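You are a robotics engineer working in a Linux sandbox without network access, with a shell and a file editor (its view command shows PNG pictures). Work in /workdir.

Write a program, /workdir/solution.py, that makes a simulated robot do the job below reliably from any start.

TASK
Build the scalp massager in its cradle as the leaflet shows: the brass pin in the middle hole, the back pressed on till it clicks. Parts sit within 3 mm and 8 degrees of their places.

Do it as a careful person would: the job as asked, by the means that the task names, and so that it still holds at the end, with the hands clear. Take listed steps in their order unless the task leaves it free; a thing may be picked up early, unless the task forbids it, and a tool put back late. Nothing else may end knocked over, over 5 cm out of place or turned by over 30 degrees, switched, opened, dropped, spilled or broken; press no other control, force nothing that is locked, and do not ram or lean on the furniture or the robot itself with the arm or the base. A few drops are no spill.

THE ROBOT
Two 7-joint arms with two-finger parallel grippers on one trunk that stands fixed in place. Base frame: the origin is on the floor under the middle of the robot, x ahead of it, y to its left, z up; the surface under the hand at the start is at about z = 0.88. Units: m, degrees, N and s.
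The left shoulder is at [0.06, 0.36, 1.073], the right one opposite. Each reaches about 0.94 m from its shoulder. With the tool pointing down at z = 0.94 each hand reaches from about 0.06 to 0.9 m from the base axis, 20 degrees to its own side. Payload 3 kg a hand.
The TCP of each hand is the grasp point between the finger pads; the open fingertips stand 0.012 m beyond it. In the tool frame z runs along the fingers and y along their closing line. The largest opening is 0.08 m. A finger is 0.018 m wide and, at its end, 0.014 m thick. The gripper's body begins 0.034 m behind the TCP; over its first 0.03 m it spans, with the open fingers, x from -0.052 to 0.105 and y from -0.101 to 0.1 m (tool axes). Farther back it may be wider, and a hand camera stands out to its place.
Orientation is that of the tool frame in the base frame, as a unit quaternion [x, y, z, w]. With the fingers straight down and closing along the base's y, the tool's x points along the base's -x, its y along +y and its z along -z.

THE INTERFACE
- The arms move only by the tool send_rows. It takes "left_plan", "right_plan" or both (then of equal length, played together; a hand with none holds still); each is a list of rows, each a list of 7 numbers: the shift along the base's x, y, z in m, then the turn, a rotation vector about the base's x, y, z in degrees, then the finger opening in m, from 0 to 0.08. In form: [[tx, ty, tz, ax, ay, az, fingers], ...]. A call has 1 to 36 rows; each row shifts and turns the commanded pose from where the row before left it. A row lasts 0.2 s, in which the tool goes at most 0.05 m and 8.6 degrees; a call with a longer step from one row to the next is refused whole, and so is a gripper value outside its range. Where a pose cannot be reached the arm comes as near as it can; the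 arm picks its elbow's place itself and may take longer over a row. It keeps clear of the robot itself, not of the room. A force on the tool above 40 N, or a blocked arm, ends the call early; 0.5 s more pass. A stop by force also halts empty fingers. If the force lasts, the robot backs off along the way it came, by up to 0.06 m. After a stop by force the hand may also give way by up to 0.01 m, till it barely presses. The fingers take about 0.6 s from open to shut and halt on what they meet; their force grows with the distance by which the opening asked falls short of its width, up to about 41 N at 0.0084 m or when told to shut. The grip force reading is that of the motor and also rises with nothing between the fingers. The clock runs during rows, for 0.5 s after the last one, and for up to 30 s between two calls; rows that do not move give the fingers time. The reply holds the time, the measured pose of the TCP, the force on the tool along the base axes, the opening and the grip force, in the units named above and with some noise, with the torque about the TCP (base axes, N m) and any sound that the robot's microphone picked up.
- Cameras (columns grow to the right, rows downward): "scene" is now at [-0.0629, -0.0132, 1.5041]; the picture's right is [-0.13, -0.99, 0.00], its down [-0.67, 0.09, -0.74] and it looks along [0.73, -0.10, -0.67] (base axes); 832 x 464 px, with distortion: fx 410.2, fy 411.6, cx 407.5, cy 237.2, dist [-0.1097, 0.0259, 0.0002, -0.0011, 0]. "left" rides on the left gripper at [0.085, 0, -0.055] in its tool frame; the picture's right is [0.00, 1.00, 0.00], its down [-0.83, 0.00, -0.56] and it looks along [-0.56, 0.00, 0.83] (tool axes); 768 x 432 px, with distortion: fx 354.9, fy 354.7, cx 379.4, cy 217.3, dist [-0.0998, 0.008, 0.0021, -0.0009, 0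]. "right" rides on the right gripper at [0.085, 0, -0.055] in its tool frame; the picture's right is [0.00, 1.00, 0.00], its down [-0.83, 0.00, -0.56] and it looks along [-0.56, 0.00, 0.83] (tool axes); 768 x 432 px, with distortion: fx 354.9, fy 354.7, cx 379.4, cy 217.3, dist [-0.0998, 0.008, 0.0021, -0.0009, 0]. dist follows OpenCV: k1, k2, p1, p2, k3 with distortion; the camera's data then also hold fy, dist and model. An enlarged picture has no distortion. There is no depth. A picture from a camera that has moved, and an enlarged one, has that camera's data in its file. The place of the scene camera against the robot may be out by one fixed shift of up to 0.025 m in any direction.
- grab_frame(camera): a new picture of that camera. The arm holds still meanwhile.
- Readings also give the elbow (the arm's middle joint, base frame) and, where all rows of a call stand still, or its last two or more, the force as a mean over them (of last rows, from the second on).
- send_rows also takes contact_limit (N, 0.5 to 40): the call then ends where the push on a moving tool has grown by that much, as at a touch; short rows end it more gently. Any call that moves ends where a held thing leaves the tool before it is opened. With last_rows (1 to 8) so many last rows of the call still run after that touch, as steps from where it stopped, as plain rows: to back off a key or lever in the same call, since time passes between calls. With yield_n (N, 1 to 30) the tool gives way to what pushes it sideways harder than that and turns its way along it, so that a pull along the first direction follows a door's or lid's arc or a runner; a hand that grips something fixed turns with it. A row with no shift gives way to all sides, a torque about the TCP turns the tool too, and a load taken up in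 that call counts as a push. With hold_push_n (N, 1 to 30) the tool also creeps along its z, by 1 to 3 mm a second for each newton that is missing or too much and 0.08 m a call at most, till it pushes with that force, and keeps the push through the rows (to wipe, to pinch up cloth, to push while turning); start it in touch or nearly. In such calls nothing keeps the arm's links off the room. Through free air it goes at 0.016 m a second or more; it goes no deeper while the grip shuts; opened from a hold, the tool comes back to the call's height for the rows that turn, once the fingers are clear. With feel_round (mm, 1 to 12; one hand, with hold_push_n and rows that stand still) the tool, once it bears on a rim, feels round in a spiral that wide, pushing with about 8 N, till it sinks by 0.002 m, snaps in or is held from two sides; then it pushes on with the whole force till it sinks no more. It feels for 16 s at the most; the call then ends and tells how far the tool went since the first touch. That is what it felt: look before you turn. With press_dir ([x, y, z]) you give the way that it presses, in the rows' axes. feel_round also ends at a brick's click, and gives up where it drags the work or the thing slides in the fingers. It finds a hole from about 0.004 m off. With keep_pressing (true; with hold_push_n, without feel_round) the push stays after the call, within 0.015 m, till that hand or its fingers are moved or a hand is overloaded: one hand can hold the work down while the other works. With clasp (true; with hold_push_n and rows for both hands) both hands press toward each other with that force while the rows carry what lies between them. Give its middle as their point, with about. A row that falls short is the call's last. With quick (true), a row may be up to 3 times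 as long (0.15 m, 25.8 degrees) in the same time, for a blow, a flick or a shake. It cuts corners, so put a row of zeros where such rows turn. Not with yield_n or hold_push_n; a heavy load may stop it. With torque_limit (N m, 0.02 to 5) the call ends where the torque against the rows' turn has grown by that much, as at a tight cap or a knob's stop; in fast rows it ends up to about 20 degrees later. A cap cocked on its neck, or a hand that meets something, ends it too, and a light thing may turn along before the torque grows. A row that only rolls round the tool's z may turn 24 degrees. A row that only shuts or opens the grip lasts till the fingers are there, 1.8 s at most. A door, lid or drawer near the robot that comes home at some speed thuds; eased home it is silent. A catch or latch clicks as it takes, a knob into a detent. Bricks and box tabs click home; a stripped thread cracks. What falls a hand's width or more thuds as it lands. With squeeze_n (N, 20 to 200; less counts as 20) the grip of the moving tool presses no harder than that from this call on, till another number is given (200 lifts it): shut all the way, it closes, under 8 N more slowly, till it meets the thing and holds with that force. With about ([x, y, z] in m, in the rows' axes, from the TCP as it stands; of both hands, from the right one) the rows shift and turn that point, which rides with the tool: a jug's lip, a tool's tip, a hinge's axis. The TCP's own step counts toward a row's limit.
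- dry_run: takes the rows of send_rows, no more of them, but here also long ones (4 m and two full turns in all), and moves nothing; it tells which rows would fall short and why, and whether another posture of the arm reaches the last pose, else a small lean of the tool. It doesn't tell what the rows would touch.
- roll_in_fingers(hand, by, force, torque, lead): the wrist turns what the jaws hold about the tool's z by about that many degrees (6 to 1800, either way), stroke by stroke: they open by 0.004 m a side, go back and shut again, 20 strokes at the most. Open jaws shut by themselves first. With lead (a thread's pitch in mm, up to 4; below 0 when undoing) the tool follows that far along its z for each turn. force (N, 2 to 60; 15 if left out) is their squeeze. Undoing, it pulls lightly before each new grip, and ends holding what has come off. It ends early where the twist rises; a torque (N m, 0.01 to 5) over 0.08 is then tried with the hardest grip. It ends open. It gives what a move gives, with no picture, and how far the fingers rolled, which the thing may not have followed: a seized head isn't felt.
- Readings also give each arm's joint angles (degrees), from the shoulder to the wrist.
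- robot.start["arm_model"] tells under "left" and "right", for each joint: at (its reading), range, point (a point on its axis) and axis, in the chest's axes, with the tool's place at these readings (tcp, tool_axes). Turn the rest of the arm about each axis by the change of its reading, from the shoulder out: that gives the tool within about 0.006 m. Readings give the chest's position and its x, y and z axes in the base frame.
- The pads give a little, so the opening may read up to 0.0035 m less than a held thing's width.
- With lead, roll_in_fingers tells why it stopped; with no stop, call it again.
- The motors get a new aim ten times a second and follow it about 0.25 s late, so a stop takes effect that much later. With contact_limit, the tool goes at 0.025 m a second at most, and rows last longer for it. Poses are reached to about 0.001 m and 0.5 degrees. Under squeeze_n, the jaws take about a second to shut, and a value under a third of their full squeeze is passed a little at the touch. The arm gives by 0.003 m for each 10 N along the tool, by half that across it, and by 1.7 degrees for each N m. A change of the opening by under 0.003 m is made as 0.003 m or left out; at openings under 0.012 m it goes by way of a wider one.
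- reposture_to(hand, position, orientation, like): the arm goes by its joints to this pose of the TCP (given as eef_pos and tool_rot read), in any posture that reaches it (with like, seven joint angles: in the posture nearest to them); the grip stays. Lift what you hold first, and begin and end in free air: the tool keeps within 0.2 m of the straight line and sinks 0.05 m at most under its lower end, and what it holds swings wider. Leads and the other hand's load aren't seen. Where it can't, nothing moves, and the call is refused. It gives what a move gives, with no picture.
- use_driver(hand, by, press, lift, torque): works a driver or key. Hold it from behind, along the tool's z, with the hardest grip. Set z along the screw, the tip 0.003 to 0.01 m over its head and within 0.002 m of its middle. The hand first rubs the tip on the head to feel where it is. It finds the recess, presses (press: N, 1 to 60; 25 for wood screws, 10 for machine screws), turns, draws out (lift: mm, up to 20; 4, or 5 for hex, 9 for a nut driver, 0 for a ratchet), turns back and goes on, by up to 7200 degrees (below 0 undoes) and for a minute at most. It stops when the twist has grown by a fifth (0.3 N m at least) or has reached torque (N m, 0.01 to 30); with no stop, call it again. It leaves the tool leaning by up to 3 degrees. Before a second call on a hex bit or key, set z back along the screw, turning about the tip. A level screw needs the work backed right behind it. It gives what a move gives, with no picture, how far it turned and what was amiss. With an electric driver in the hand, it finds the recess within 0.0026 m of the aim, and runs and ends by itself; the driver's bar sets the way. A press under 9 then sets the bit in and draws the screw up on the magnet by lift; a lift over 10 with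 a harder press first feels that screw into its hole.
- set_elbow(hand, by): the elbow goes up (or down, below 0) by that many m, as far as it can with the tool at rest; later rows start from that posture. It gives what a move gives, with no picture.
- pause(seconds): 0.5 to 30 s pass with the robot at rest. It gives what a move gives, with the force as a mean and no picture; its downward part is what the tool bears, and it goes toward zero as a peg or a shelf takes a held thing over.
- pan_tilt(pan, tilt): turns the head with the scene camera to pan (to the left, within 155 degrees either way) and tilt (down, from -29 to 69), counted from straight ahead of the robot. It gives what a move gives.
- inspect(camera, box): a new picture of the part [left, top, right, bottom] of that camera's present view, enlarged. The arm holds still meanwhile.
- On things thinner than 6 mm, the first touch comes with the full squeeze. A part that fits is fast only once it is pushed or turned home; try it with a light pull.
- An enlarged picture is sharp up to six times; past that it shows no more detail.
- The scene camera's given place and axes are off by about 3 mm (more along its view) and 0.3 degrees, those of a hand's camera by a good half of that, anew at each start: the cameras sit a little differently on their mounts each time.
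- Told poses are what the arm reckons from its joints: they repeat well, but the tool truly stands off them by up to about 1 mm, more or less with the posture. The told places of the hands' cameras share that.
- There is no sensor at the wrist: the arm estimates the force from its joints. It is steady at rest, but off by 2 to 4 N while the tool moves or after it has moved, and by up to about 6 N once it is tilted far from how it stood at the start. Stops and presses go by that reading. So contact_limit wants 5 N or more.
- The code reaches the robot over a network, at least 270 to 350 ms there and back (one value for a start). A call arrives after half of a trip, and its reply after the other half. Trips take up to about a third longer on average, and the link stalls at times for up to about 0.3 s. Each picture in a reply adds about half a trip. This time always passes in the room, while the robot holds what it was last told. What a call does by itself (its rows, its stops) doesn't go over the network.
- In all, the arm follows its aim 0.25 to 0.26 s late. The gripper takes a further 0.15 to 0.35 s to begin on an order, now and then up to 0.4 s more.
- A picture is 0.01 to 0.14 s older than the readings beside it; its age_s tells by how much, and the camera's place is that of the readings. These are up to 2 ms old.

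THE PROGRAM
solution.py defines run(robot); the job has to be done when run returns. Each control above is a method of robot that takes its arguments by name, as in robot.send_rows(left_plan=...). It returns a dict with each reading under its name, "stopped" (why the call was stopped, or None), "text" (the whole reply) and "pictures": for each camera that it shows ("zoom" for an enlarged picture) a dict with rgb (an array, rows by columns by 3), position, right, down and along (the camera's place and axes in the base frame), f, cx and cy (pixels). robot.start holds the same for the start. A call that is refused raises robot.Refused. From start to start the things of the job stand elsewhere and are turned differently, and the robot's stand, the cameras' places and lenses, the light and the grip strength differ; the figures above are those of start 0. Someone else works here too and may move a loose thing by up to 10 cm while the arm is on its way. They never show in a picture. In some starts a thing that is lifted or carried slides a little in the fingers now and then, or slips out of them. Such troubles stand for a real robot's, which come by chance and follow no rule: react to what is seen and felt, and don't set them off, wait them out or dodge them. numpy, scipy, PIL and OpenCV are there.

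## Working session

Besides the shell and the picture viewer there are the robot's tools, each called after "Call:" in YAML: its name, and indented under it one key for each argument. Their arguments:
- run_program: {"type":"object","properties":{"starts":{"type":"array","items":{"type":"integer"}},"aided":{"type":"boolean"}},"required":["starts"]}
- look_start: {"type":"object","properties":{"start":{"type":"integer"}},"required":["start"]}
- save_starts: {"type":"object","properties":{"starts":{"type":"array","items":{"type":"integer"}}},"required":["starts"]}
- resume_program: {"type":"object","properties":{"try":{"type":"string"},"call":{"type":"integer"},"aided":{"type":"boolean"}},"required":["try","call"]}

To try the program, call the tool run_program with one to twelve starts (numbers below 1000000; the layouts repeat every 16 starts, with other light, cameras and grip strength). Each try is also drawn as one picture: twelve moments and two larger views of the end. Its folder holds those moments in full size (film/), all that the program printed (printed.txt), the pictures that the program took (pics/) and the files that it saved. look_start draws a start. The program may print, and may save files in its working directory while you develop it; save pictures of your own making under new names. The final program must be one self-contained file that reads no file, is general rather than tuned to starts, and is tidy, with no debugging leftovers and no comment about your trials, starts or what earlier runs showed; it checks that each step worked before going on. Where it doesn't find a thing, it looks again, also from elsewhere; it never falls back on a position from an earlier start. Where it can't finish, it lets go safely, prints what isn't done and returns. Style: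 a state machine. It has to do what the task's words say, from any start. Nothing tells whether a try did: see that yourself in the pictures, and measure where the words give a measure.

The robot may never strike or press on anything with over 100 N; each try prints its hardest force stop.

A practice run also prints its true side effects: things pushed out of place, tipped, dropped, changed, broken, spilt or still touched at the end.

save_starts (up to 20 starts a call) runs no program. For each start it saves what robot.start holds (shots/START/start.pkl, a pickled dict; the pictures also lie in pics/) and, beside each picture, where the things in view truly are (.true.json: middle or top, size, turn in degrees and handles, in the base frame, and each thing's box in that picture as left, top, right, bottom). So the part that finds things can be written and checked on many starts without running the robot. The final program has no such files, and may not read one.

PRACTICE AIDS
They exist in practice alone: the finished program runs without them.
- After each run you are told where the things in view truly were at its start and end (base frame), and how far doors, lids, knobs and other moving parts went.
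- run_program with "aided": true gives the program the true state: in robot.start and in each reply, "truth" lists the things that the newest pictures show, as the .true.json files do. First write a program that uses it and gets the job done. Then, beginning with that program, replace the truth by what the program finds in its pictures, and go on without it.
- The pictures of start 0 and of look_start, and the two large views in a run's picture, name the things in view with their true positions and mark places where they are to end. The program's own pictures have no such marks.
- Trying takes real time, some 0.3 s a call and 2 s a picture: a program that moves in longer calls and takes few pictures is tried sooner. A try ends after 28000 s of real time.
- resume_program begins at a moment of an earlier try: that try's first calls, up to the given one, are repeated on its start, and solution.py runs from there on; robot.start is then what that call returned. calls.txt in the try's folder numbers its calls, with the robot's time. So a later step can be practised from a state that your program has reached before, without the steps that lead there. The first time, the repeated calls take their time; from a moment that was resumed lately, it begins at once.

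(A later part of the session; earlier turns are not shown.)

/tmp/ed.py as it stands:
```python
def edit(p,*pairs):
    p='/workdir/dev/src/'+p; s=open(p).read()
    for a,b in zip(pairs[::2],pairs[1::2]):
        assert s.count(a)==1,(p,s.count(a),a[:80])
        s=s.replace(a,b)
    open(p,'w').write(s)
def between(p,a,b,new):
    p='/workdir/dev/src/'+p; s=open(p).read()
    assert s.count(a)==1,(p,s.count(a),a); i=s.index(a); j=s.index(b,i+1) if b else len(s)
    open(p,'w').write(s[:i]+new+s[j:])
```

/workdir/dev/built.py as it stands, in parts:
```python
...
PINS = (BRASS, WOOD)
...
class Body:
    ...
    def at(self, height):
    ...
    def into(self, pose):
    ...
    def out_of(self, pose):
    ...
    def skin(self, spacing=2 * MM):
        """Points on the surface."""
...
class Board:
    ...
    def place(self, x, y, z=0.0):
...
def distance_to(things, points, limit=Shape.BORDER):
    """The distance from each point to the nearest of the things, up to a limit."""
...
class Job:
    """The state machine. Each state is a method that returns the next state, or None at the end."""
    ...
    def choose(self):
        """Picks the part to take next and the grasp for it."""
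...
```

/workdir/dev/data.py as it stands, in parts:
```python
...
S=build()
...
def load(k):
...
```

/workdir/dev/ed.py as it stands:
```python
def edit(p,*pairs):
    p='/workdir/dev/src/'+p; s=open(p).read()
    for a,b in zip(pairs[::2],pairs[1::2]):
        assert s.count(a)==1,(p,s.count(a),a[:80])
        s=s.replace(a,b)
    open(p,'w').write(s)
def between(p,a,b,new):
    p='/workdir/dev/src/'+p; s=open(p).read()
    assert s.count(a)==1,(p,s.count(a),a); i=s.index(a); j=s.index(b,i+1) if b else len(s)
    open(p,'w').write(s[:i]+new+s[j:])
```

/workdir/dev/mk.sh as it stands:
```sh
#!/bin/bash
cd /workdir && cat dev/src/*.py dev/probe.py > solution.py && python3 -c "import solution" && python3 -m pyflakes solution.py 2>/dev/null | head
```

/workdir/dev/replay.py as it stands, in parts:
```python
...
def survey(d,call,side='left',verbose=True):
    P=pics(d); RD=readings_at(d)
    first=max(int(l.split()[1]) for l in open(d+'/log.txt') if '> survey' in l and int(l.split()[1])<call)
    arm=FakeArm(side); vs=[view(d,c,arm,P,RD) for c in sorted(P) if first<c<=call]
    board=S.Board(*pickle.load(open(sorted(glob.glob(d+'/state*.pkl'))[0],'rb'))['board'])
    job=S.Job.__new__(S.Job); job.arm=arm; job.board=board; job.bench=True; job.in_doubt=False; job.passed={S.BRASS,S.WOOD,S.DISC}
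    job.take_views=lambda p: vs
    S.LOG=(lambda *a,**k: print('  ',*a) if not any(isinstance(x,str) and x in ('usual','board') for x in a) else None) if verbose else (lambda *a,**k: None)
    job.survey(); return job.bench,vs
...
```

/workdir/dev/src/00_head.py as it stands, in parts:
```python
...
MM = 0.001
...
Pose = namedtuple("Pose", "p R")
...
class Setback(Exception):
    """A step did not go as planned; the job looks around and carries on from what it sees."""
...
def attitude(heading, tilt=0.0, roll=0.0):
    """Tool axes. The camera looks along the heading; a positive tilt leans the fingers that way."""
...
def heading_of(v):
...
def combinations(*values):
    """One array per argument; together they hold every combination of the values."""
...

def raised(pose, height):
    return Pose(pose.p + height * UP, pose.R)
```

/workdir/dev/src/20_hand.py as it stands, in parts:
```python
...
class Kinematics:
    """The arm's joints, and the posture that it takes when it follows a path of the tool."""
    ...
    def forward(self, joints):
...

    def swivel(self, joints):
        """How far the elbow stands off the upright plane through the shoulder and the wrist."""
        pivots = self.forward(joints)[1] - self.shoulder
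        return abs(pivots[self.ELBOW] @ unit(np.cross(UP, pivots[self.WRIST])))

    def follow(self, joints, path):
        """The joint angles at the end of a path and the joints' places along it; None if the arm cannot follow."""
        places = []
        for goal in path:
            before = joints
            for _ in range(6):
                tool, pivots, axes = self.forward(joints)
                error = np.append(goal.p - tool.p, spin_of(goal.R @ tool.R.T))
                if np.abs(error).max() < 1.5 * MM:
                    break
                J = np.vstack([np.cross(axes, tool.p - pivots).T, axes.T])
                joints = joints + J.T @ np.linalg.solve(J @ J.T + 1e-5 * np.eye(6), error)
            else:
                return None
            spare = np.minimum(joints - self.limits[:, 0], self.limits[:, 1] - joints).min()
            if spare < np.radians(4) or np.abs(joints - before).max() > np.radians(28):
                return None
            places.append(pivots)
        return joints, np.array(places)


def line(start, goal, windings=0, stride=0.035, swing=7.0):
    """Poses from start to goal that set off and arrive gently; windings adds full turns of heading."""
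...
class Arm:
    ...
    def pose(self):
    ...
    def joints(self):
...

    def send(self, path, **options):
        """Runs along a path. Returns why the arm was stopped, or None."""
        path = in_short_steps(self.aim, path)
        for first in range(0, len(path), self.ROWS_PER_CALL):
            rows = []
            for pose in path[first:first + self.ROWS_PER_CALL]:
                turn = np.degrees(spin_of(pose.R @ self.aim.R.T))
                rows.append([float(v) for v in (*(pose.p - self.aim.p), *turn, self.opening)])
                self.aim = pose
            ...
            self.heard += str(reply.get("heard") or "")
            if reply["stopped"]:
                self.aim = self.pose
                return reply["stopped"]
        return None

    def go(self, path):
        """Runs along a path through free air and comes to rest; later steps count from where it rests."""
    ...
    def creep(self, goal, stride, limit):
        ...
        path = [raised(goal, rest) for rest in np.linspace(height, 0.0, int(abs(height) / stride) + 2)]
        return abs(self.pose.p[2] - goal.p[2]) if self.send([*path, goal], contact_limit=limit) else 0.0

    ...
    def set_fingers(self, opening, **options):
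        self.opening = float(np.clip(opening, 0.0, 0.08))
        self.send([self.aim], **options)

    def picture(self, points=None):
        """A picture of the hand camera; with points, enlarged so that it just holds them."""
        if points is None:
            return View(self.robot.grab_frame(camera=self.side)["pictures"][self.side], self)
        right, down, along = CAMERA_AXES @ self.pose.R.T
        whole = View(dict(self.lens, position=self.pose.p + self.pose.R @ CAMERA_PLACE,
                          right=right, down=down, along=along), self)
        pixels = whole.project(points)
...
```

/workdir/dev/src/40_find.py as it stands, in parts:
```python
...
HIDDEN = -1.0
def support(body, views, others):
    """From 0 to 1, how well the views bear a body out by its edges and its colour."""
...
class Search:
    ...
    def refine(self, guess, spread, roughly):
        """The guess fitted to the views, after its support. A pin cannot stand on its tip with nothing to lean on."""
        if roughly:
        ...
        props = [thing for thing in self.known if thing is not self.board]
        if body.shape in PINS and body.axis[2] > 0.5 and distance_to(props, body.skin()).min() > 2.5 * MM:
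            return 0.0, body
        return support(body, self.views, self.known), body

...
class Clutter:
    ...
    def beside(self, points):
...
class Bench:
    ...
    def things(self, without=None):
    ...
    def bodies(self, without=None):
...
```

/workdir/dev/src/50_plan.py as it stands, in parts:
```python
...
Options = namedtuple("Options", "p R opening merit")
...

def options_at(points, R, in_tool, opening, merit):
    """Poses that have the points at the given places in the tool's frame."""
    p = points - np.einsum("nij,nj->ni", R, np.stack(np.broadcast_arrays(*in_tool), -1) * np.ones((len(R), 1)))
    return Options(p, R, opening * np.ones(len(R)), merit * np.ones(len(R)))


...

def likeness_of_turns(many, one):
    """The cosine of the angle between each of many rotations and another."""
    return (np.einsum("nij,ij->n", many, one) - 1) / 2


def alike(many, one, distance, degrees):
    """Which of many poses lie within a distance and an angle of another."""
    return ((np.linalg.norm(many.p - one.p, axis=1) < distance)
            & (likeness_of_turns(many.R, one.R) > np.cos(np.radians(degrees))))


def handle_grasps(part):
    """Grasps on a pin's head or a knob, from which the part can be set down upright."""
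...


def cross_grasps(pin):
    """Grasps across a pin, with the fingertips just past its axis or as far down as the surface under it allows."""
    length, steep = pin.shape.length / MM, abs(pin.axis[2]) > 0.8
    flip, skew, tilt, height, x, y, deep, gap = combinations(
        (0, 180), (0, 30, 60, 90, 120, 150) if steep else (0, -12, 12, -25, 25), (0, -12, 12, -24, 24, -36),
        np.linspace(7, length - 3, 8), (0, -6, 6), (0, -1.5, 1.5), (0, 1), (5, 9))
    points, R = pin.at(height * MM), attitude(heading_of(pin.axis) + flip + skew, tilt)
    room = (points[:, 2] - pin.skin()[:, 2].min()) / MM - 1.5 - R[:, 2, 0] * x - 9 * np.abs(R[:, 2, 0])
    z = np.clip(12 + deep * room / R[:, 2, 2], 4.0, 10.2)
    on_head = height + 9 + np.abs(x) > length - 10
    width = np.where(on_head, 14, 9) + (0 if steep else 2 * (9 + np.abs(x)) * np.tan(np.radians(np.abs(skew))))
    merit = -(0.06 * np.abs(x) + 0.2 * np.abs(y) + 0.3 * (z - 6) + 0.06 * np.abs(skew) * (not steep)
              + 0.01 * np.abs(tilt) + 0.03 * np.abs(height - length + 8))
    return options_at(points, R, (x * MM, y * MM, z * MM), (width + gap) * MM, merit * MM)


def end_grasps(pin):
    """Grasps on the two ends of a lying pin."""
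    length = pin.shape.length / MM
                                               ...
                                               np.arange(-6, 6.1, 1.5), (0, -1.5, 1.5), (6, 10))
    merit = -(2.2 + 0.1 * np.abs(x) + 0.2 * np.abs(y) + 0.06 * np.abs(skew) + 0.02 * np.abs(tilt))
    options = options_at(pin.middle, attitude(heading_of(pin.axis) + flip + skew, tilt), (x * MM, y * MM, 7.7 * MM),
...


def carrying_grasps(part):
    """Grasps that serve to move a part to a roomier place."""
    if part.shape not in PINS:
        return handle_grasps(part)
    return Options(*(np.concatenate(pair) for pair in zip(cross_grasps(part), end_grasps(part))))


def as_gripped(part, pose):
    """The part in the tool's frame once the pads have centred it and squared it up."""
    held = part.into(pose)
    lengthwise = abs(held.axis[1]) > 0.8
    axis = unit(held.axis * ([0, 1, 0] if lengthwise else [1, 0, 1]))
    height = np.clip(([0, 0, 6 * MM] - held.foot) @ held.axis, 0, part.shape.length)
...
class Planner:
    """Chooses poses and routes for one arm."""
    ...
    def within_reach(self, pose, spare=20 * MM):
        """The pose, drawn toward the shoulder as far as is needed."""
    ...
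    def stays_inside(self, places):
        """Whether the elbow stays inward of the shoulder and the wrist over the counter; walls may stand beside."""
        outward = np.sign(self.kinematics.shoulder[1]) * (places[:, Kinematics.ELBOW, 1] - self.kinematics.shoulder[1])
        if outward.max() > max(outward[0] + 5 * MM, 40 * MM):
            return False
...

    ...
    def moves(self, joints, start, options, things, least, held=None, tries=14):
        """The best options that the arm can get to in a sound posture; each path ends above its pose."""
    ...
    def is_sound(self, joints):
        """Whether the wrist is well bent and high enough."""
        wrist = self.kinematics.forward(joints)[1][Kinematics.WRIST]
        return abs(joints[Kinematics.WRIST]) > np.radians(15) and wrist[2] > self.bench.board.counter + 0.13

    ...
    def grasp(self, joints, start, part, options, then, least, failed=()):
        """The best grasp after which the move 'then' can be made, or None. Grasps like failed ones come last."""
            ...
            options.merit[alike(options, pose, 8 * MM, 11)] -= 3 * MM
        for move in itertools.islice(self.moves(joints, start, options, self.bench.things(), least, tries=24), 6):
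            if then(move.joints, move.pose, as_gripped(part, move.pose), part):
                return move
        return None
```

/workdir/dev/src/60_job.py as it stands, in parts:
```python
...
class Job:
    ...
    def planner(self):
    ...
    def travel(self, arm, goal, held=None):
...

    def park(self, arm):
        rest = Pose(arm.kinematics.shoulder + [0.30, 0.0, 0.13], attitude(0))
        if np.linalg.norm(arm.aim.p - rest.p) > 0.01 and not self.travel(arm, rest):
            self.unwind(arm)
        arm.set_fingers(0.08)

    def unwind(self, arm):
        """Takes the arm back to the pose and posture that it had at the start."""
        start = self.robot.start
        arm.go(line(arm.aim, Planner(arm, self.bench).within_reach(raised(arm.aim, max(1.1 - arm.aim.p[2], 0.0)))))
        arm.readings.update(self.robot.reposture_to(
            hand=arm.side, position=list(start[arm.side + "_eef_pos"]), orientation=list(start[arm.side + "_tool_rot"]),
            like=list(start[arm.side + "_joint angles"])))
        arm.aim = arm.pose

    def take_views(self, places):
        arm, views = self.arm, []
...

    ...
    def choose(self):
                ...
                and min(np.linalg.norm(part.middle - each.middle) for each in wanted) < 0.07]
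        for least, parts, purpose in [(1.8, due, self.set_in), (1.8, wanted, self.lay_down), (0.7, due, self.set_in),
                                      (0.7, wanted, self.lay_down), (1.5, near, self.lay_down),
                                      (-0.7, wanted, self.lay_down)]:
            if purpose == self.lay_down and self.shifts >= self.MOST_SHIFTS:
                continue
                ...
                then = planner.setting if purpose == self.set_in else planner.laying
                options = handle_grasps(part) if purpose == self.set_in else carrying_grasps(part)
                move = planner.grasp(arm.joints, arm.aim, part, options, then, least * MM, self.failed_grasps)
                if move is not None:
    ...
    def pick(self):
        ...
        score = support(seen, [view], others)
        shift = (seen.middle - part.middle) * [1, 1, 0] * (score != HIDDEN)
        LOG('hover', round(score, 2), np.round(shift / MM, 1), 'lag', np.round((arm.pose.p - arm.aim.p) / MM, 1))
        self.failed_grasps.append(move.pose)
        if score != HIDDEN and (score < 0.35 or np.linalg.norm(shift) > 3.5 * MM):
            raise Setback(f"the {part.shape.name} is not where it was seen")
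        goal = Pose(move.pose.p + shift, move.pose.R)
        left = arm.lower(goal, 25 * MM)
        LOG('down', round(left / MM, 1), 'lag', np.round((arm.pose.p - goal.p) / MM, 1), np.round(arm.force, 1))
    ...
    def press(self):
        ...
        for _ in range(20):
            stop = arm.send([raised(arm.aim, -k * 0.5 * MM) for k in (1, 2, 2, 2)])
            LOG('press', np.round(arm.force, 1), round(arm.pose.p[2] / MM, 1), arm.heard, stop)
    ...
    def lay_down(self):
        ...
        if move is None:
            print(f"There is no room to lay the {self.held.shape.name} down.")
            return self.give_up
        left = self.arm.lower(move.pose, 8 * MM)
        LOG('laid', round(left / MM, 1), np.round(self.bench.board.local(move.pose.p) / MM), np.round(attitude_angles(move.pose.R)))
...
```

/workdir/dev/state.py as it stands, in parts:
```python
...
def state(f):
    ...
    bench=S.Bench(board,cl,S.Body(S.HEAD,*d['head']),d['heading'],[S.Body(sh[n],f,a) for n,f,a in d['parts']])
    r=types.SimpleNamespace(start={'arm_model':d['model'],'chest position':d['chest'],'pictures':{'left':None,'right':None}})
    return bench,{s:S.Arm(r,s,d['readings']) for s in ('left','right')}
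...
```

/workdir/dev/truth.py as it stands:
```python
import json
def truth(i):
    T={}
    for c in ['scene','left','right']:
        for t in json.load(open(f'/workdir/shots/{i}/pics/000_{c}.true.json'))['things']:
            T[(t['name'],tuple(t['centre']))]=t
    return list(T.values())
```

```bash
cd /workdir && grep -h -o -E "(out of reach|fell short|approached)[^|]*" runs/015_start*/detail.txt | sed -E 's/[0-9.]+/N/g' | sort | uniq -c | sort -rn | head; grep -E "out of reach" runs/015_start9/detail.txt | grep send_rows | head -3 | cut -c1-900; cat dev/sim.py dev/t10.py dev/elbow.py
```

```text
     61 out of reach, approached as far as the arm can: row N (row N: the arm would meet the other arm; short by N m and N degrees) 
      2 out of reach, approached as far as the arm can: row N
26.3 13   CALL send_rows 12 {} t: 26.3 | left_eef_pos: [0.6492, -0.0319, 1.0883] | left_tool_rot: [0.955, -0.051, 0.291, 0.015] | left_ft_force: [0.3, 0.4, 0.4] | left_wrist_torque: [-0.03, 0.14, 0.06] | left_grip_width: 0.08 | left_finger_force: 0.1 | left_joint angles: [6.9, 17.5, 31.0, 104.8, -43.5, 36.6, -121.4] | left_elbow: [0.216, 0.2979, 1.353] | left hand out of reach, approached as far as the arm can: row 7 (row 7: the arm would meet the other arm; short by 0.014 m and 1.0 degrees) | left joints allow a turn about the tool's z of: [90.0, -250.0]
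255.8 93   CALL send_rows 12 {} t: 255.8 | left_eef_pos: [0.6586, -0.0401, 1.0896] | left_tool_rot: [0.955, -0.052, 0.291, 0.014] | left_ft_force: [0.0, 0.3, 2.5] | left_wrist_torque: [0.1, 0.3, 0.01] | left_grip_width: 0.08 | left_finger_force: 0.0 | left_joint angles: [3.1, 21.0, 36.6, 101.3, -47.1, 39.5, -120.1] | left_elbow: [0.2321, 0.301, 1.3441] | left hand out of reach, approached as far as the arm can: row 7 (row 7: the arm would meet the other arm; short by 0.018 m and 1.0 degrees) | left joints allow a turn about the tool's z of: [90.0, -90.0]
258.8 96   CALL send_rows 11 {} t: 258.8 | left_eef_pos: [0.6547, -0.0352, 1.0891] | left_tool_rot: [0.955, -0.052, 0.291, 0.014] | left_ft_force: [1.0, -1.9, 2.1] | left_wrist_torque: [0.35, 0.18, 0.09] | left_grip_width: 0.08 | left_finger_force: 0.1 | left_joint angles: [2.4, 19.9, 36.7, 102.8, -46.7, 38.7, -120.2] | left_elbow: [0.227, 0.3041, 1.3479] | left hand out of reach, approached as far as the arm can: row 2 (row 2: the arm would meet the other arm; short by 0.003 m and 0.0 degrees) | left joints allow a turn about the tool's z of: [0.0, -10.0]
from data import *
from truth import truth as TR
import time
np.set_printoptions(precision=1,suppress=True,linewidth=170)
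z=0.892; MM=0.001
class Cl(S.Clutter):
    def __init__(s,board):
        s.board,s.height=board,board.counter+24*MM
        xs,ys=(np.arange(-h,h,s.CELL) for h in s.HALF); X,Y=np.meshgrid(xs,ys,indexing='ij')
        q=np.stack([X+.095,Y-.32],-1)@S.yaw(2)[:2,:2]
        t=((np.abs(q)<[.11,.085]).all(-1))|(np.hypot(X-.04,Y+.31)<.08)|((X>0.18)&(np.abs(Y)<.3))
        s.field=(S.ndimage.distance_transform_edt(~t)-S.ndimage.distance_transform_edt(t))*s.CELL; s.field-=np.sign(s.field)*s.CELL/2
class R:
    def __init__(s,k): s.start=pickle.load(open(f'/workdir/shots/{k}/start.pkl','rb'))
FIX={(4,-112):153,(4,-169):-24,(8,-80):23}
def setup(k):
    T=bodies(TR(k)); head=[b for b in T if b.shape is S.HEAD][0]; head=S.Body(S.HEAD,[*head.foot[:2],0.924])
    board=S.Board([*head.foot[:2],z],0); parts=[]
    for b in T:
        if b.shape is S.HEAD: continue
        rel=np.round((b.middle-board.middle)*1e3)
        if b.shape is S.DISC and b.axis[2]<0.99:
            ax=S.direction(180,90-S.angle_between(b.axis,S.UP)); b=S.Body(S.DISC,b.middle-ax*0.0095,ax)
        elif b.shape in S.PINS and b.axis[2]<0.5:
            b=b.moved(0,S.yaw(FIX.get((k,int(rel[0])),0))); b=b.moved(S.UP*(board.ground(b.middle)-b.skin()[:,2].min()))
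        elif b.shape not in S.PINS: b=S.Body(b.shape,[*b.foot[:2],z])
        parts.append(b)
    r=R(k); arms={s:S.Arm(r,s,dict(r.start)) for s in ('left','right')}
    return S.Bench(board,Cl(board),head,30.,parts),arms
def desc(m): return 'None' if m is None else f'{S.attitude_angles(m.pose.R).round()} o{m.opening*1e3:.0f} c{m.clearance*1e3:.1f} J6 {np.degrees(m.joints[5]):.0f}'
from sim import *
for k in map(int,sys.argv[1:]):
    bench,arms=setup(k); L=arms['left']
    for part in list(bench.parts):
        if part.shape in S.PINS and part.axis[2]>0.9 and part.foot[2]>0.89 and (part.shape is S.WOOD and abs(bench.board.local(part.foot)[0]-0.09)>0.01): continue
        out=f'{k} {part.shape.name[:5]} {(bench.board.local(part.middle)*1e3).round()[:2]}'
        for side in (['left'] if part.shape in S.PINS else ['left','right'] if part.shape is S.DISC else ['right']):
            a=arms[side]; P=S.Planner(a,bench); t=time.time()
            m=P.grasp(a.joints,a.pose,part,S.handle_grasps(part),P.setting,0.5*MM)
            out+=f' | {side[0]} {desc(m)} {time.time()-t:.1f}s'
            if part.shape in S.PINS and (m is None or m.clearance<2*MM):
                t=time.time(); m=P.grasp(a.joints,a.pose,part,S.carrying_grasps(part),P.laying,0*MM); out+=f' | side {desc(m)} {time.time()-t:.1f}s'
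        print(out,flush=True)
import sys,re; sys.path.insert(0,'/workdir/dev')
from data import *
import ast
def trace(d):
    k=int(d.split('start')[-1]); st=pickle.load(open(f'/workdir/shots/{k%16}/start.pkl','rb')); K=S.Kinematics(st['arm_model']['left'],st['chest position'])
    out=[]
    for l in open(d+'/detail.txt'):
        m=re.search(r'left_joint angles: (\[[^\]]*\]).*left_elbow: (\[[^\]]*\])',l)
        if m:
            j=np.radians(ast.literal_eval(m[1])); _,P,_=K.forward(j)
            n=S.unit(np.cross(S.UP,P[5]-P[0])); out.append((int(l.split()[1]),(P[3]-P[0])@n,P[3][1],P[5][1],P[5][2]))
    return np.array(out)
if __name__=='__main__':
  for d in sys.argv[1:]:
    t=trace(d); print(d,'max elbow y %.3f wrist y %.3f min wrist z %.3f swivel'%(t[:,2].max(),t[:,3].max(),t[:,4].min()),np.round(t[:,1].min()*1e3),np.round(t[:,1].max()*1e3))
    if len(sys.argv)==2: print(' '.join('%d:%d'%(a,b*1e3) for a,b in t[::2,:2]))
```

```bash
cd /workdir && grep -h -B1 "does not show in its place" runs/01[35]_start*/log.txt | grep -v -E "PRINT|^--" | cut -c1-100; echo; grep -h -E "^[0-9.]+ [0-9]+   (wooden|brass) pin" runs/01[35]_start*/log.txt | awk '{print $3, int($5*10)/10}' | sort | uniq -c | tr '\n' ';'; echo; grep -h " hover " runs/01[35]_start*/log.txt | awk '{print int($4*10)/10}' | sort | uniq -c | tr '\n' ';'; grep -B2 "not where it was seen" runs/01[35]_start*/log.txt | cut -c1-150
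```

```text
701.1 238   wooden pin 0.37 [ 0.2 -0.3  0.1]
724.3 234   wooden pin 0.36 [ 0.4 -0.3  0.1]
259.6 102   wooden pin 0.42 [-0.   0.1 -0.1]
509.5 184   wooden pin 0.36 [ 0.1 -0.3  0. ]
169.1 58   brass pin 0.13 [-0.2 -0.  -0.1]
526.8 188   brass pin 0.1 [-0.2 -0.  -0. ]
1089.8 338   wooden pin 0.45 [-0.1 -0.2  0.1]
664.7 244   wooden pin 0.0 [-0.1  0.  -0. ]
886.4 321   wooden pin 0.0 [0.1 0.1 0. ]

     13 brass -1;      2 brass 0.1;      3 brass 0.4;     28 brass 0.5;     19 brass 0.6;      8 brass 0.7;      3 brass 0.8;     79 wooden -1;      2 wooden 0;      3 wooden 0.3;      4 wooden 0.4;     13 wooden 0.5;     45 wooden 0.6;     63 wooden 0.7;     21 wooden 0.8;      4 wooden 0.9;
      2 -1;      9 0;      1 0.3;      4 0.4;      8 0.5;     17 0.6;     21 0.7;     43 0.8;     21 0.9;runs/013_start2/log.txt-344.8 134 > pick
runs/013_start2/log.txt-370.0 137 hover 0.02 [-0.   0.4  0. ] lag [0. 0. 0.]
runs/013_start2/log.txt:370.0 137 PRINT Setback: the wooden pin is not where it was seen
--
runs/013_start2/log.txt-399.1 149 > pick
runs/013_start2/log.txt-424.1 152 hover 0.06 [-0.3  0.4  0. ] lag [0. 0. 0.]
runs/013_start2/log.txt:424.1 152 PRINT Setback: the wooden pin is not where it was seen
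--
runs/013_start2/log.txt-453.3 164 > pick
runs/013_start2/log.txt-472.9 166 hover 0.07 [ 0.1 -0.2  0. ] lag [0. 0. 0.]
runs/013_start2/log.txt:472.9 166 PRINT Setback: the wooden pin is not where it was seen
--
runs/013_start2/log.txt-501.4 178 > pick
runs/013_start2/log.txt-521.0 180 hover 0.0 [-0.2  0.6 -0. ] lag [0. 0. 0.]
runs/013_start2/log.txt:521.0 180 PRINT Setback: the wooden pin is not where it was seen
--
runs/013_start2/log.txt-549.3 192 > pick
runs/013_start2/log.txt-566.1 194 hover 0.04 [ 0.3  0.1 -0. ] lag [0. 0. 0.]
runs/013_start2/log.txt:566.1 194 PRINT Setback: the wooden pin is not where it was seen
--
runs/013_start2/log.txt-599.6 207 > pick
runs/013_start2/log.txt-615.8 209 hover 0.03 [ 0.   0.5 -0. ] lag [0. 0. 0.]
runs/013_start2/log.txt:615.8 209 PRINT Setback: the wooden pin is not where it was seen
--
runs/013_start2/log.txt-723.0 248 > pick
runs/013_start2/log.txt-742.5 251 hover 0.0 [ 0.5 -0.2  0. ] lag [0. 0. 0.]
runs/013_start2/log.txt:742.5 251 PRINT Setback: the pressure disc is not where it was seen
--
runs/013_start2/log.txt-770.1 263 > pick
runs/013_start2/log.txt-789.2 266 hover 0.0 [0.9 0.3 0. ] lag [0. 0. 0.]
runs/013_start2/log.txt:789.2 266 PRINT Setback: the pressure disc is not where it was seen
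--
runs/015_start6/log.txt-129.8 44 > pick
runs/015_start6/log.txt-148.5 46 hover 0.0 [-0.1 -0.   0. ] lag [0. 0. 0.]
runs/015_start6/log.txt:148.5 46 PRINT Setback: the brass pin is not where it was seen
```

```bash
cd /workdir/dev && python3 - <<'E'
from ed import *
edit('20_hand.py',
'''        places = []
        for goal in path:''','''        places = []
        least = np.minimum(self.spare_turn(joints) - 1.0, 4.0)
        for goal in path:''',
'''            spare = np.minimum(joints - self.limits[:, 0], self.limits[:, 1] - joints).min()
            if spare < np.radians(4) or np.abs(joints - before).max() > np.radians(28):''',
'''            if (self.spare_turn(joints) < least).any() or np.abs(joints - before).max() > np.radians(28):''',
'''    def swivel(self, joints):''','''    def spare_turn(self, joints):
        """How many degrees each joint is from its nearer stop."""
        return np.degrees(np.minimum(joints - self.limits[:, 0], self.limits[:, 1] - joints))

    def swivel(self, joints):''',
'''    def send(self, path, **options):
        """Runs along a path. Returns why the arm was stopped, or None."""''',
'''    def send(self, path, give=5 * MM, **options):
        """Runs along a path. Returns why the arm was stopped, or None. It may give way by so much."""''',
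'''            if reply["stopped"]:
                self.aim = self.pose
                return reply["stopped"]''',
'''            if reply["stopped"] or not alike(self.pose, self.aim, give, 4.0):
                self.aim = self.pose
                return reply["stopped"] or "it fell short of its goal"''',
'''        return abs(self.pose.p[2] - goal.p[2]) if self.send([*path, goal], contact_limit=limit) else 0.0''',
'''        return np.linalg.norm(self.pose.p - goal.p) if self.send([*path, goal], contact_limit=limit) else 0.0''',
'''        self.send([self.aim], **options)
''','''        self.send([self.aim], **options)

    def reposture(self, pose):
        """Goes by the joints to a pose, in a posture like the one that the arm had at the start."""
        self.readings.update(self.robot.reposture_to(
            hand=self.side, position=pose.p.tolist(), orientation=Rotation.from_matrix(pose.R).as_quat().tolist(),
            like=list(self.robot.start[self.side + "_joint angles"])))
        self.aim = self.pose
''')
edit('00_head.py','''def raised(pose, height):''','''def likeness_of_turns(many, one):
    """The cosine of the angle between each of many rotations and another."""
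    return (np.einsum("...ij,ij", many, one) - 1) / 2


def alike(many, one, distance, degrees):
    """Which of many poses lie within a distance and an angle of another."""
    return ((np.linalg.norm(many.p - one.p, axis=-1) < distance)
            & (likeness_of_turns(many.R, one.R) > np.cos(np.radians(degrees))))


def raised(pose, height):''')
between('50_plan.py','def likeness_of_turns','def handle_grasps','')
edit('40_find.py',
'''"""The guess fitted to the views, after its support. A pin cannot stand on its tip with nothing to lean on."""''',
'''"""The guess fitted to the views, after its support. A pin that stands free on its tip needs more of it."""''',
'''        if body.shape in PINS and body.axis[2] > 0.5 and distance_to(props, body.skin()).min() > 2.5 * MM:
            return 0.0, body
        return support(body, self.views, self.known), body''',
'''        on_tip = body.shape in PINS and body.axis[2] > 0.5 and distance_to(props, body.skin()).min() > 2.5 * MM
        return support(body, self.views, self.known) - 0.1 * on_tip, body''')
between('50_plan.py','def cross_grasps','def end_grasps','''def cross_grasps(pin):
    """Grasps across a pin, with the fingertips just past its axis or as far down as the surface under it allows."""
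    steep = abs(pin.axis[2]) > 0.8
    spots = PIN_SPOTS[PIN_SPOTS[:, 0] * MM < pin.shape.length - 5 * MM]
    flip, skew, tilt, spot, y, deep, gap = combinations(
        (0, 180), (0, 30, 60, 90, 120, 150) if steep else (0, -8, 8, -16, 16, -25, 25), (0, -12, 12, -24, 24, -36),
        range(len(spots)), (0, -1.5, 1.5), (0, 0.5, 1), (5, 9))
    from_top, lead, width, unsure = spots[spot].T
    points, R = pin.at(pin.shape.length - from_top * MM), attitude(heading_of(pin.axis) + flip + skew, tilt)
    x, skew = lead * np.sign(R[:, :, 0] @ pin.axis) * (not steep), np.abs(skew) * (not steep)
    room = (points[:, 2] - pin.skin()[:, 2].min()) / MM - 1.5 - R[:, 2, 0] * x - 9 * np.abs(R[:, 2, 0])
    z = np.clip(12 + deep * room / R[:, 2, 2], 4.0, 10.2)
    opening = (14 if steep else width) + 2 * (9 + np.abs(x)) * np.tan(np.radians(skew)) + gap
    merit = -(unsure + 0.2 * np.abs(y) + 0.1 * z + 0.7 * np.maximum(z - 7.5, 0) + 0.11 * skew + 0.01 * np.abs(tilt))
    return options_at(points, R, (x * MM, y * MM, z * MM), opening * MM, merit * MM)


''')
edit('50_plan.py',
'''

def options_at(''','''
# Where the pads may meet a pin, in mm: how far from its top, how far toward the top from the pads' middle,
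# the pin's width there, and how much less sure such a hold is.
PIN_SPOTS = np.array([(5, 0, 14, 0.0), (5, 4, 14, 0.1), (5, -4, 14, 0.1), (5, 7, 14, 0.6), (5, -7, 14, 0.6),
                      (5, 9, 14, 1.2), (5, -9, 14, 1.2), (16, 4.5, 9, 0.5), (18, 8, 9, 0.9), (24, 8, 9, 1.8),
                      (31, 8, 9, 2.8), (37, 8, 9, 3.8)])


def options_at(''',
'merit = -(2.2 + 0.1','merit = -(4.0 + 0.1',
'''def carrying_grasps(part):
    """Grasps that serve to move a part to a roomier place."""
    if part.shape not in PINS:
        return handle_grasps(part)
    return Options(*(np.concatenate(pair) for pair in zip(cross_grasps(part), end_grasps(part))))
''','''def carrying_grasps(part):
    """Grasps that serve to move a part to a roomier place."""
    if part.shape not in PINS:
        return handle_grasps(part)
    return Options(*(np.concatenate(pair) for pair in zip(cross_grasps(part), end_grasps(part))))


def sure_grasps(part):
    """The carrying grasps that hold deep and square."""
    options = carrying_grasps(part)
    return Options(*(field[options.merit > -2.8 * MM] for field in options))
''',
'max(outward[0] + 5 * MM, 40 * MM)','max(outward[0] + 5 * MM, 70 * MM)',
'"""Whether the elbow stays inward of the shoulder and the wrist over the counter; walls may stand beside."""',
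'"""Whether the elbow stays near the shoulder\'s side and the wrist near the board; walls may stand beside."""',
'''        """Whether the wrist is well bent and high enough."""
        wrist = self.kinematics.forward(joints)[1][Kinematics.WRIST]
        return abs(joints[Kinematics.WRIST]) > np.radians(15) and wrist[2] > self.bench.board.counter + 0.13''',
'''        """Whether the wrist is well bent and high enough, and every joint well clear of its stops."""
        wrist = self.kinematics.forward(joints)[1][Kinematics.WRIST]
        return (abs(joints[Kinematics.WRIST]) > np.radians(15) and wrist[2] > self.bench.board.counter + 0.13
                and self.kinematics.spare_turn(joints).min() > 14)''',
'''        for move in itertools.islice(self.moves(joints, start, options, self.bench.things(), least, tries=24), 6):
            if then(move.joints, move.pose, as_gripped(part, move.pose), part):
                return move''',
'''        others = self.bench.bodies(without=part)
        room = min(distance_to(others, part.skin()).min(), 0.0) - 1.5 * MM
        for move in itertools.islice(self.moves(joints, start, options, self.bench.things(), least, tries=24), 8):
            held = as_gripped(part, move.pose)
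            if distance_to(others, held.out_of(move.pose).skin()).min() > room and then(move.joints, move.pose, held, part):
                return move''')
between('60_job.py','    def park(self, arm):','    def take_views','''    def park(self, arm):
        """Takes an arm far enough back for the other one to work."""
        rest = Pose(arm.kinematics.shoulder + [0.30, 0.0, 0.13], attitude(0))
        if not alike(arm.aim, rest, 0.01, 10) and not self.travel(arm, rest):
            self.unwind(arm, rest)
        arm.set_fingers(0.08)

    def unwind(self, arm, goal=None):
        """Brings an arm into a plain posture at a goal, or else high over the board's near edge."""
        arm.go(line(arm.aim, Planner(arm, self.bench).within_reach(raised(arm.aim, max(1.1 - arm.aim.p[2], 0.0)))))
        arm.reposture(goal or Pose(self.board.place(-0.12, 0.25 * arm.kinematics.shoulder[1], 0.25), attitude(0)))

''')
edit('60_job.py',
'''        for least, parts, purpose in [(1.8, due, self.set_in), (1.8, wanted, self.lay_down), (0.7, due, self.set_in),
                                      (0.7, wanted, self.lay_down), (1.5, near, self.lay_down),
                                      (-0.7, wanted, self.lay_down)]:
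''','''        for least, parts, grasps in [(1.8, due, handle_grasps), (1.8, wanted, sure_grasps), (0.7, due, handle_grasps),
                                     (0.7, wanted, carrying_grasps), (1.5, near, carrying_grasps),
                                     (-0.7, wanted, carrying_grasps)]:
            purpose = self.set_in if grasps is handle_grasps else self.lay_down
''',
'''                options = handle_grasps(part) if purpose == self.set_in else carrying_grasps(part)
                move = planner.grasp(arm.joints, arm.aim, part, options, then, least * MM, self.failed_grasps)''',
'''                move = planner.grasp(arm.joints, arm.aim, part, grasps(part), then, least * MM, self.failed_grasps)''',
'''        shift = (seen.middle - part.middle) * [1, 1, 0] * (score != HIDDEN)
''','''        shift = (seen.middle - part.middle) * [1, 1, 0] * (score > 0.35)
''',
'''        if score != HIDDEN and (score < 0.35 or np.linalg.norm(shift) > 3.5 * MM):''',
'''        if HIDDEN < score <= 0.35 and not self.in_doubt or np.linalg.norm(shift) > 3.5 * MM:''',
'''        goal = Pose(move.pose.p + shift, move.pose.R)
''','''        goal = raised(Pose(move.pose.p + shift, move.pose.R), -0.6 * MM * (self.after_pick == self.lay_down))
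''',
'''for k in (1, 2, 2, 2)])''','''for k in (1, 2, 2, 2)], give=20 * MM)''',
'''            print(f"There is no room to lay the {self.held.shape.name} down.")
            return self.give_up
''','''            self.unwind(self.arm)
            raise Setback(f"there was no way to lay the {self.held.shape.name} down")
''')
E
sed -i 's/        self.send(\[self.aim\], \*\*options)/        self.send([self.aim], give=10 * MM, **options)/' src/20_hand.py
./mk.sh; python3 t10.py 6 7 8 9 2>&1 | cut -c1-220
```

```text
6 brass [-37.  81.] | l None 0.1s | side [67. -0.  0.] o48 c3.4 J6 46 4.3s
6 woode [-76. 200.] | l None 0.2s | side [-61.  -0.   0.] o23 c4.5 J6 40 4.0s
6 woode [ -1. 112.] | l None 0.2s | side None 3.2s
6 woode [ 90. 165.] | l [-0. -0.  0.] o25 c5.6 J6 61 0.8s
6 press [-85. -57.] | l [-0. -0.  0.] o24 c6.0 J6 50 0.3s | r [-0. -0.  0.] o24 c6.0 J6 48 0.3s
6 back [  60. -140.] | r [22. -0.  0.] o52 c8.0 J6 62 0.1s
7 brass [-30. 110.] | l [-0. -0.  0.] o25 c4.4 J6 50 1.1s
7 woode [-116.  166.] | l [117. -39.  -0.] o20 c2.2 J6 25 0.2s
7 woode [-72. 153.] | l None 0.2s | side [66. -0.  0.] o23 c1.2 J6 42 4.1s
7 woode [ 17. 127.] | l None 0.2s | side [-49.  -0.   0.] o50 c2.0 J6 52 4.2s
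7 woode [157. 149.] | l [ 7. 25.  0.] o25 c5.6 J6 34 0.5s
7 press [-119.   -4.] | l [-0. -0.  0.] o24 c6.0 J6 47 0.3s | r [-0. -0.  0.] o24 c6.0 J6 46 0.3s
7 back [  60. -140.] | r [22. -0.  0.] o52 c8.0 J6 59 0.1s
8 brass [-30. 110.] | l [-0. -0.  0.] o25 c4.4 J6 50 1.0s
8 woode [-116.  154.] | l None 0.1s | side [-4. -0.  0.] o54 c4.4 J6 39 3.9s
8 woode [-80.  71.] | l None 0.1s | side [-24.  12.   0.] o23 c4.5 J6 28 4.2s
8 woode [ 5. 93.] | l None 0.0s | side [-32.  -0.   0.] o23 c0.8 J6 50 4.3s
8 woode [ 90. 165.] | l [-0. -0.  0.] o25 c5.6 J6 63 0.6s
8 press [107.  16.] | l [-30.  15.   0.] o24 c3.8 J6 46 0.1s | r [15. 10.  0.] o24 c4.4 J6 58 0.1s
8 back [  84. -119.] | r [-0. -0.  0.] o52 c8.0 J6 64 0.1s
9 brass [-30. 110.] | l [-0. -0.  0.] o25 c4.4 J6 50 1.0s
9 woode [-119.  170.] | l None 0.1s | side [ 4. -0.  0.] o54 c4.4 J6 38 3.6s
9 woode [-79.  75.] | l None 0.1s | side [ 1. 12.  0.] o31 c3.5 J6 32 3.4s
9 woode [24. 70.] | l None 0.1s | side [-85.  12.   0.] o23 c4.4 J6 46 3.5s
9 woode [122. 153.] | l None 0.1s | side [41. 12.  0.] o31 c4.5 J6 55 2.9s
9 press [119.  69.] | l [-22.  10.   0.] o24 c4.4 J6 53 0.2s | r [-150.  -20.    0.] o24 c3.0 J6 49 0.1s
9 back [  60. -140.] | r [22. -0.  0.] o52 c8.0 J6 59 0.1s
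```

```bash
cd /workdir/dev && cat > rechoose.py <<'E'
from state import *
import re,os
def rechoose(f):
    b,arms=state(f); d=pickle.load(open(f,'rb'))
    for a in arms.values(): a.raise_elbow=lambda: None
    job=S.Job(types.SimpleNamespace(start={'arm_model':d['model'],'chest position':d['chest'],'pictures':{'left':None,'right':None},**d['readings']}))
    job.arms=arms; job.arm=arms[d['side']]; job.bench=b; job.board=b.board; job.passed={S.BRASS,S.WOOD,S.DISC}
    job.switch_to=lambda arm: print('   switch to',arm.side)
    out=[]
    S.LOG=lambda *a,**k: out.append(' '.join(map(str,a)))
    t=time.time(); job.choose()
    if job.move is not None:
        h=job.part.into(job.move.pose); out.append(f'top {(h.top/MM).round()} foot {(h.foot/MM).round()}')
    return re.sub(r'\.(?=[ \]])','',re.sub(r' +',' ',' | '.join(out)))+' %.0fs'%(time.time()-t)
if __name__=='__main__':
  for d in sys.argv[1:]:
    if d.endswith('pkl'): print(rechoose(d)); continue
    for l in open(d+'/log.txt'):
        if ' take ' in l and 'lay_down' in l:
            n=int(l.split()[1]); fs=[f for f in sorted(glob.glob(d+'/state*.pkl')) if int(f[-7:-4])<=n]
            print(d[-10:],re.sub(r'\.(?=[ \]])','',re.sub(r' +',' ',l.strip()))[:90]); print('     ->',rechoose(fs[-1]),flush=True)
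E
python3 rechoose.py ../runs/015_start[4-9] 2>&1 | cut -c1-200
```

```text
015_start4 376.1 141 take wooden pin [-112 225 -7] lay_down [-86 -0 0] 50 1.2 [ 3 12 7 133 -2 35 -74]
     -> take wooden pin [-112 225 -7] lay_down [-86 -0 0] 50 1.2 [ 3 12 7 133 -2 35 -74] | top [ 3 22 5] foot [ -0 -22 10] 4s
015_start5 34.8 16 take brass pin [-30 110 18] lay_down [-173 -0 0] 23 4.6 [ 10 39 20 85 -14 58 -140]
     -> take brass pin [-30 110 18] lay_down [-173 -0 0] 23 3.2 [ 10 39 20 85 -14 58 -140] | top [-0 0 -1] foot [ 0 -0 37] 3s
015_start5 400.1 146 take wooden pin [ 30 165 22] lay_down [-108 -0 0] 23 4.6 [ 13 45 10 73 -8 63 -85
     -> take wooden pin [ 30 165 22] lay_down [-78 -0 0] 23 4.6 [ 16 44 5 73 -4 63 -56] | top [-0 -0 -1] foot [ 0 0 43] 2s
015_start5 571.1 208 take wooden pin [-125 147 5] lay_down [-58 -0 0] 19 2.2 [ 21 26 6 109 -4 46 -29]
     -> take wooden pin [-125 147 5] lay_down [-58 -12 0] 19 2.3 [ 24 30 5 100 -9 61 -24] | top [-5 -0 6] foot [37 -0 20] 1s
015_start6 32.0 15 take brass pin [-37 81 5] lay_down [-110 -0 0] 44 0.8 [ 0 28 23 108 -15 47 -79]
     -> take brass pin [-37 81 5] lay_down [-110 -0 0] 44 0.8 [ 0 28 23 108 -15 47 -79] | top [ 0 19 5] foot [ -0 -19 11] 4s
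015_start6 129.8 44 take brass pin [-73 18 5] lay_down [166 -0 0] 48 3.2 [ 29 25 -0 110 0 45 -166]
     -> take brass pin [-73 18 5] lay_down [166 -0 0] 48 3.2 [ 29 25 -0 110 0 45 -166] | top [ 0 19 5] foot [ 0 -19 10] 4s
015_start6 197.9 66 take brass pin [-73 18 6] lay_down [-116 -36 0] 23 2.7 [ 46 31 -8 102 -36 61 -56]
     -> take brass pin [-73 18 6] lay_down [171 -0 0] 48 3.4 [ 23 25 6 110 -4 45 -158] | top [-2 19 5] foot [ 2 -19 11] 4s
015_start6 285.6 90 take brass pin [-87 21 5] lay_down [-123 -24 0] 27 4.7 [ 35 24 0 111 -32 50 -66]
     -> take brass pin [-87 21 5] lay_down [-119 -36 0] 23 3.0 [ 35 27 3 107 -44 60 -54] | top [-11 1 2] foot [17 -5 29] 1s
015_start6 597.0 199 take wooden pin [ -1 112 5] lay_down [148 -0 0] 54 3.1 [ 2 30 18 103 -12 49 -187
     -> take wooden pin [ -1 112 5] lay_down [148 -0 0] 54 3.1 [ 2 30 18 103 -12 49 -187] | top [ 1 20 5] foot [ 1 -23 10] 5s
015_start6 731.1 243 take wooden pin [-76 200 5] lay_down [-55 -0 0] 18 4.6 [ 6 14 5 127 -2 39 -42]
     -> take wooden pin [-76 200 5] lay_down [-63 -0 0] 23 5.2 [ 5 15 6 125 -2 40 -50] | top [-26 2 7] foot [18 -4 13] 5s
015_start7 179.3 67 take wooden pin [ 17 126 5] lay_down [-111 -0 0] 32 3.2 [ 16 35 4 93 -3 52 -90]
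     -> take wooden pin [-116 166 6] lay_down [-65 -24 0] 23 2.9 [ 27 20 -2 116 -16 64 -31] | top [-2 -0 8] foot [-43 -0 -7] 2s
015_start7 252.6 95 take wooden pin [ 14 124 5] lay_down [80 -0 0] 28 4.4 [ 32 35 -15 94 11 52 92]
     -> take wooden pin [-116 166 5] lay_down [-64 -24 -0] 19 2.4 [ 22 20 3 115 -18 65 -29] | top [ 1 -0 9] foot [-41 0 -4] 2s
015_start7 352.3 123 take wooden pin [-61 90 5] lay_down [-9 -0 0] 33 4.7 [ 26 25 1 110 -0 46 18]
     -> take wooden pin [-116 166 5] lay_down [-64 -24 0] 23 3.1 [ 21 20 4 115 -18 65 -29] | top [-2 -0 8] foot [-44 -0 -6] 2s
015_start7 450.7 152 take wooden pin [-49 44 6] lay_down [25 12 0] 23 4.2 [ 35 25 -3 111 -15 38 68]
     -> take wooden pin [-49 44 6] lay_down [17 12 0] 23 3.3 [ 33 25 -2 111 -14 36 60] | top [ 1 -1 6] foot [-40 5 21] 2s
015_start7 606.0 194 take wooden pin [-72 152 5] lay_down [ 82 -12 0] 33 2.5 [ 38 20 -18 119 27 42 83
     -> take wooden pin [-116 166 6] lay_down [-65 -24 0] 23 3.3 [ 30 20 -6 116 -15 64 -32] | top [-2 -0 8] foot [-44 -0 -7] 2s
015_start7 691.4 223 take wooden pin [-31 -51 6] lay_down [-126 -8 0] 54 2.6 [ 36 42 0 81 -10 57 -84]
     -> take wooden pin [-116 166 6] lay_down [-65 -24 0] 23 3.6 [ 28 20 -4 116 -16 64 -31] | top [-2 0 8] foot [-44 0 -6] 2s
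015_start7 803.1 256 take wooden pin [-100 -84 6] lay_down [-15 -0 0] 31 4.2 [47 38 -8 88 6 54 22]
     -> take wooden pin [-116 166 5] lay_down [-64 -24 0] 23 3.2 [ 34 20 -10 116 -13 64 -32] | top [-2 -0 8] foot [-44 -0 -6] 1s
015_start7 961.9 297 take wooden pin [-116 166 5] lay_down [-65 -24 0] 23 4.6 [ 22 20 2 115 -18 65 -3
     -> take wooden pin [-116 166 5] lay_down [-65 -24 0] 23 3.3 [ 22 20 2 115 -18 65 -29] | top [-2 -0 8] foot [-44 -0 -6] 1s
015_start9 170.2 68 take wooden pin [24 70 5] lay_down [ 93 -12 0] 23 4.6 [ 51 42 -36 91 43 55 90]
     -> take wooden pin [24 70 5] lay_down [ 93 -12 0] 23 2.7 [ 51 42 -36 91 43 55 90] | top [-12 0 5] foot [30 0 19] 2s
015_start9 725.9 274 take wooden pin [-79 75 5] lay_down [ 3 12 0] 33 4.4 [ 21 22 6 117 -16 32 42]
     -> take wooden pin [-38 43 5] lay_down [134 -8 0] 54 1.4 [ -7 37 40 104 -30 42 -179] | top [ -4 -23 5] foot [-5 20 10] 6s
015_start9 938.2 352 take wooden pin [-99 -94 4] lay_down [-131 -0 0] 23 4.6 [ 94 87 -92 85 87 93 -12
     -> take wooden pin [-99 -94 4] lay_down [ 49 -36 0] 23 4.6 [ 81 78 -83 84 104 108 51] | top [-3 0 11] foot [-41 0 -10] 2s
```

```bash
cd /workdir/dev && python3 - <<'E'
from ed import *
between('50_plan.py',"    merit = -(4.0 + 0.1","def carrying_grasps",'''    off_middle = np.abs(x) + length / 2 * np.sin(np.radians(np.abs(skew)))
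    merit = -(3.5 + 0.1 * off_middle + 0.4 * np.maximum(off_middle - 3, 0) + 0.2 * np.abs(y) + 0.02 * np.abs(tilt))
    options = options_at(pin.middle, attitude(heading_of(pin.axis) + flip + skew, tilt), (x * MM, y * MM, 7.7 * MM),
                         (length + gap) * MM, merit * MM)
    return Options(*(field[(off_middle < 9) & (abs(pin.axis[2]) < 0.3)] for field in options))


''')
E
./mk.sh
```

```text
(no output)
```

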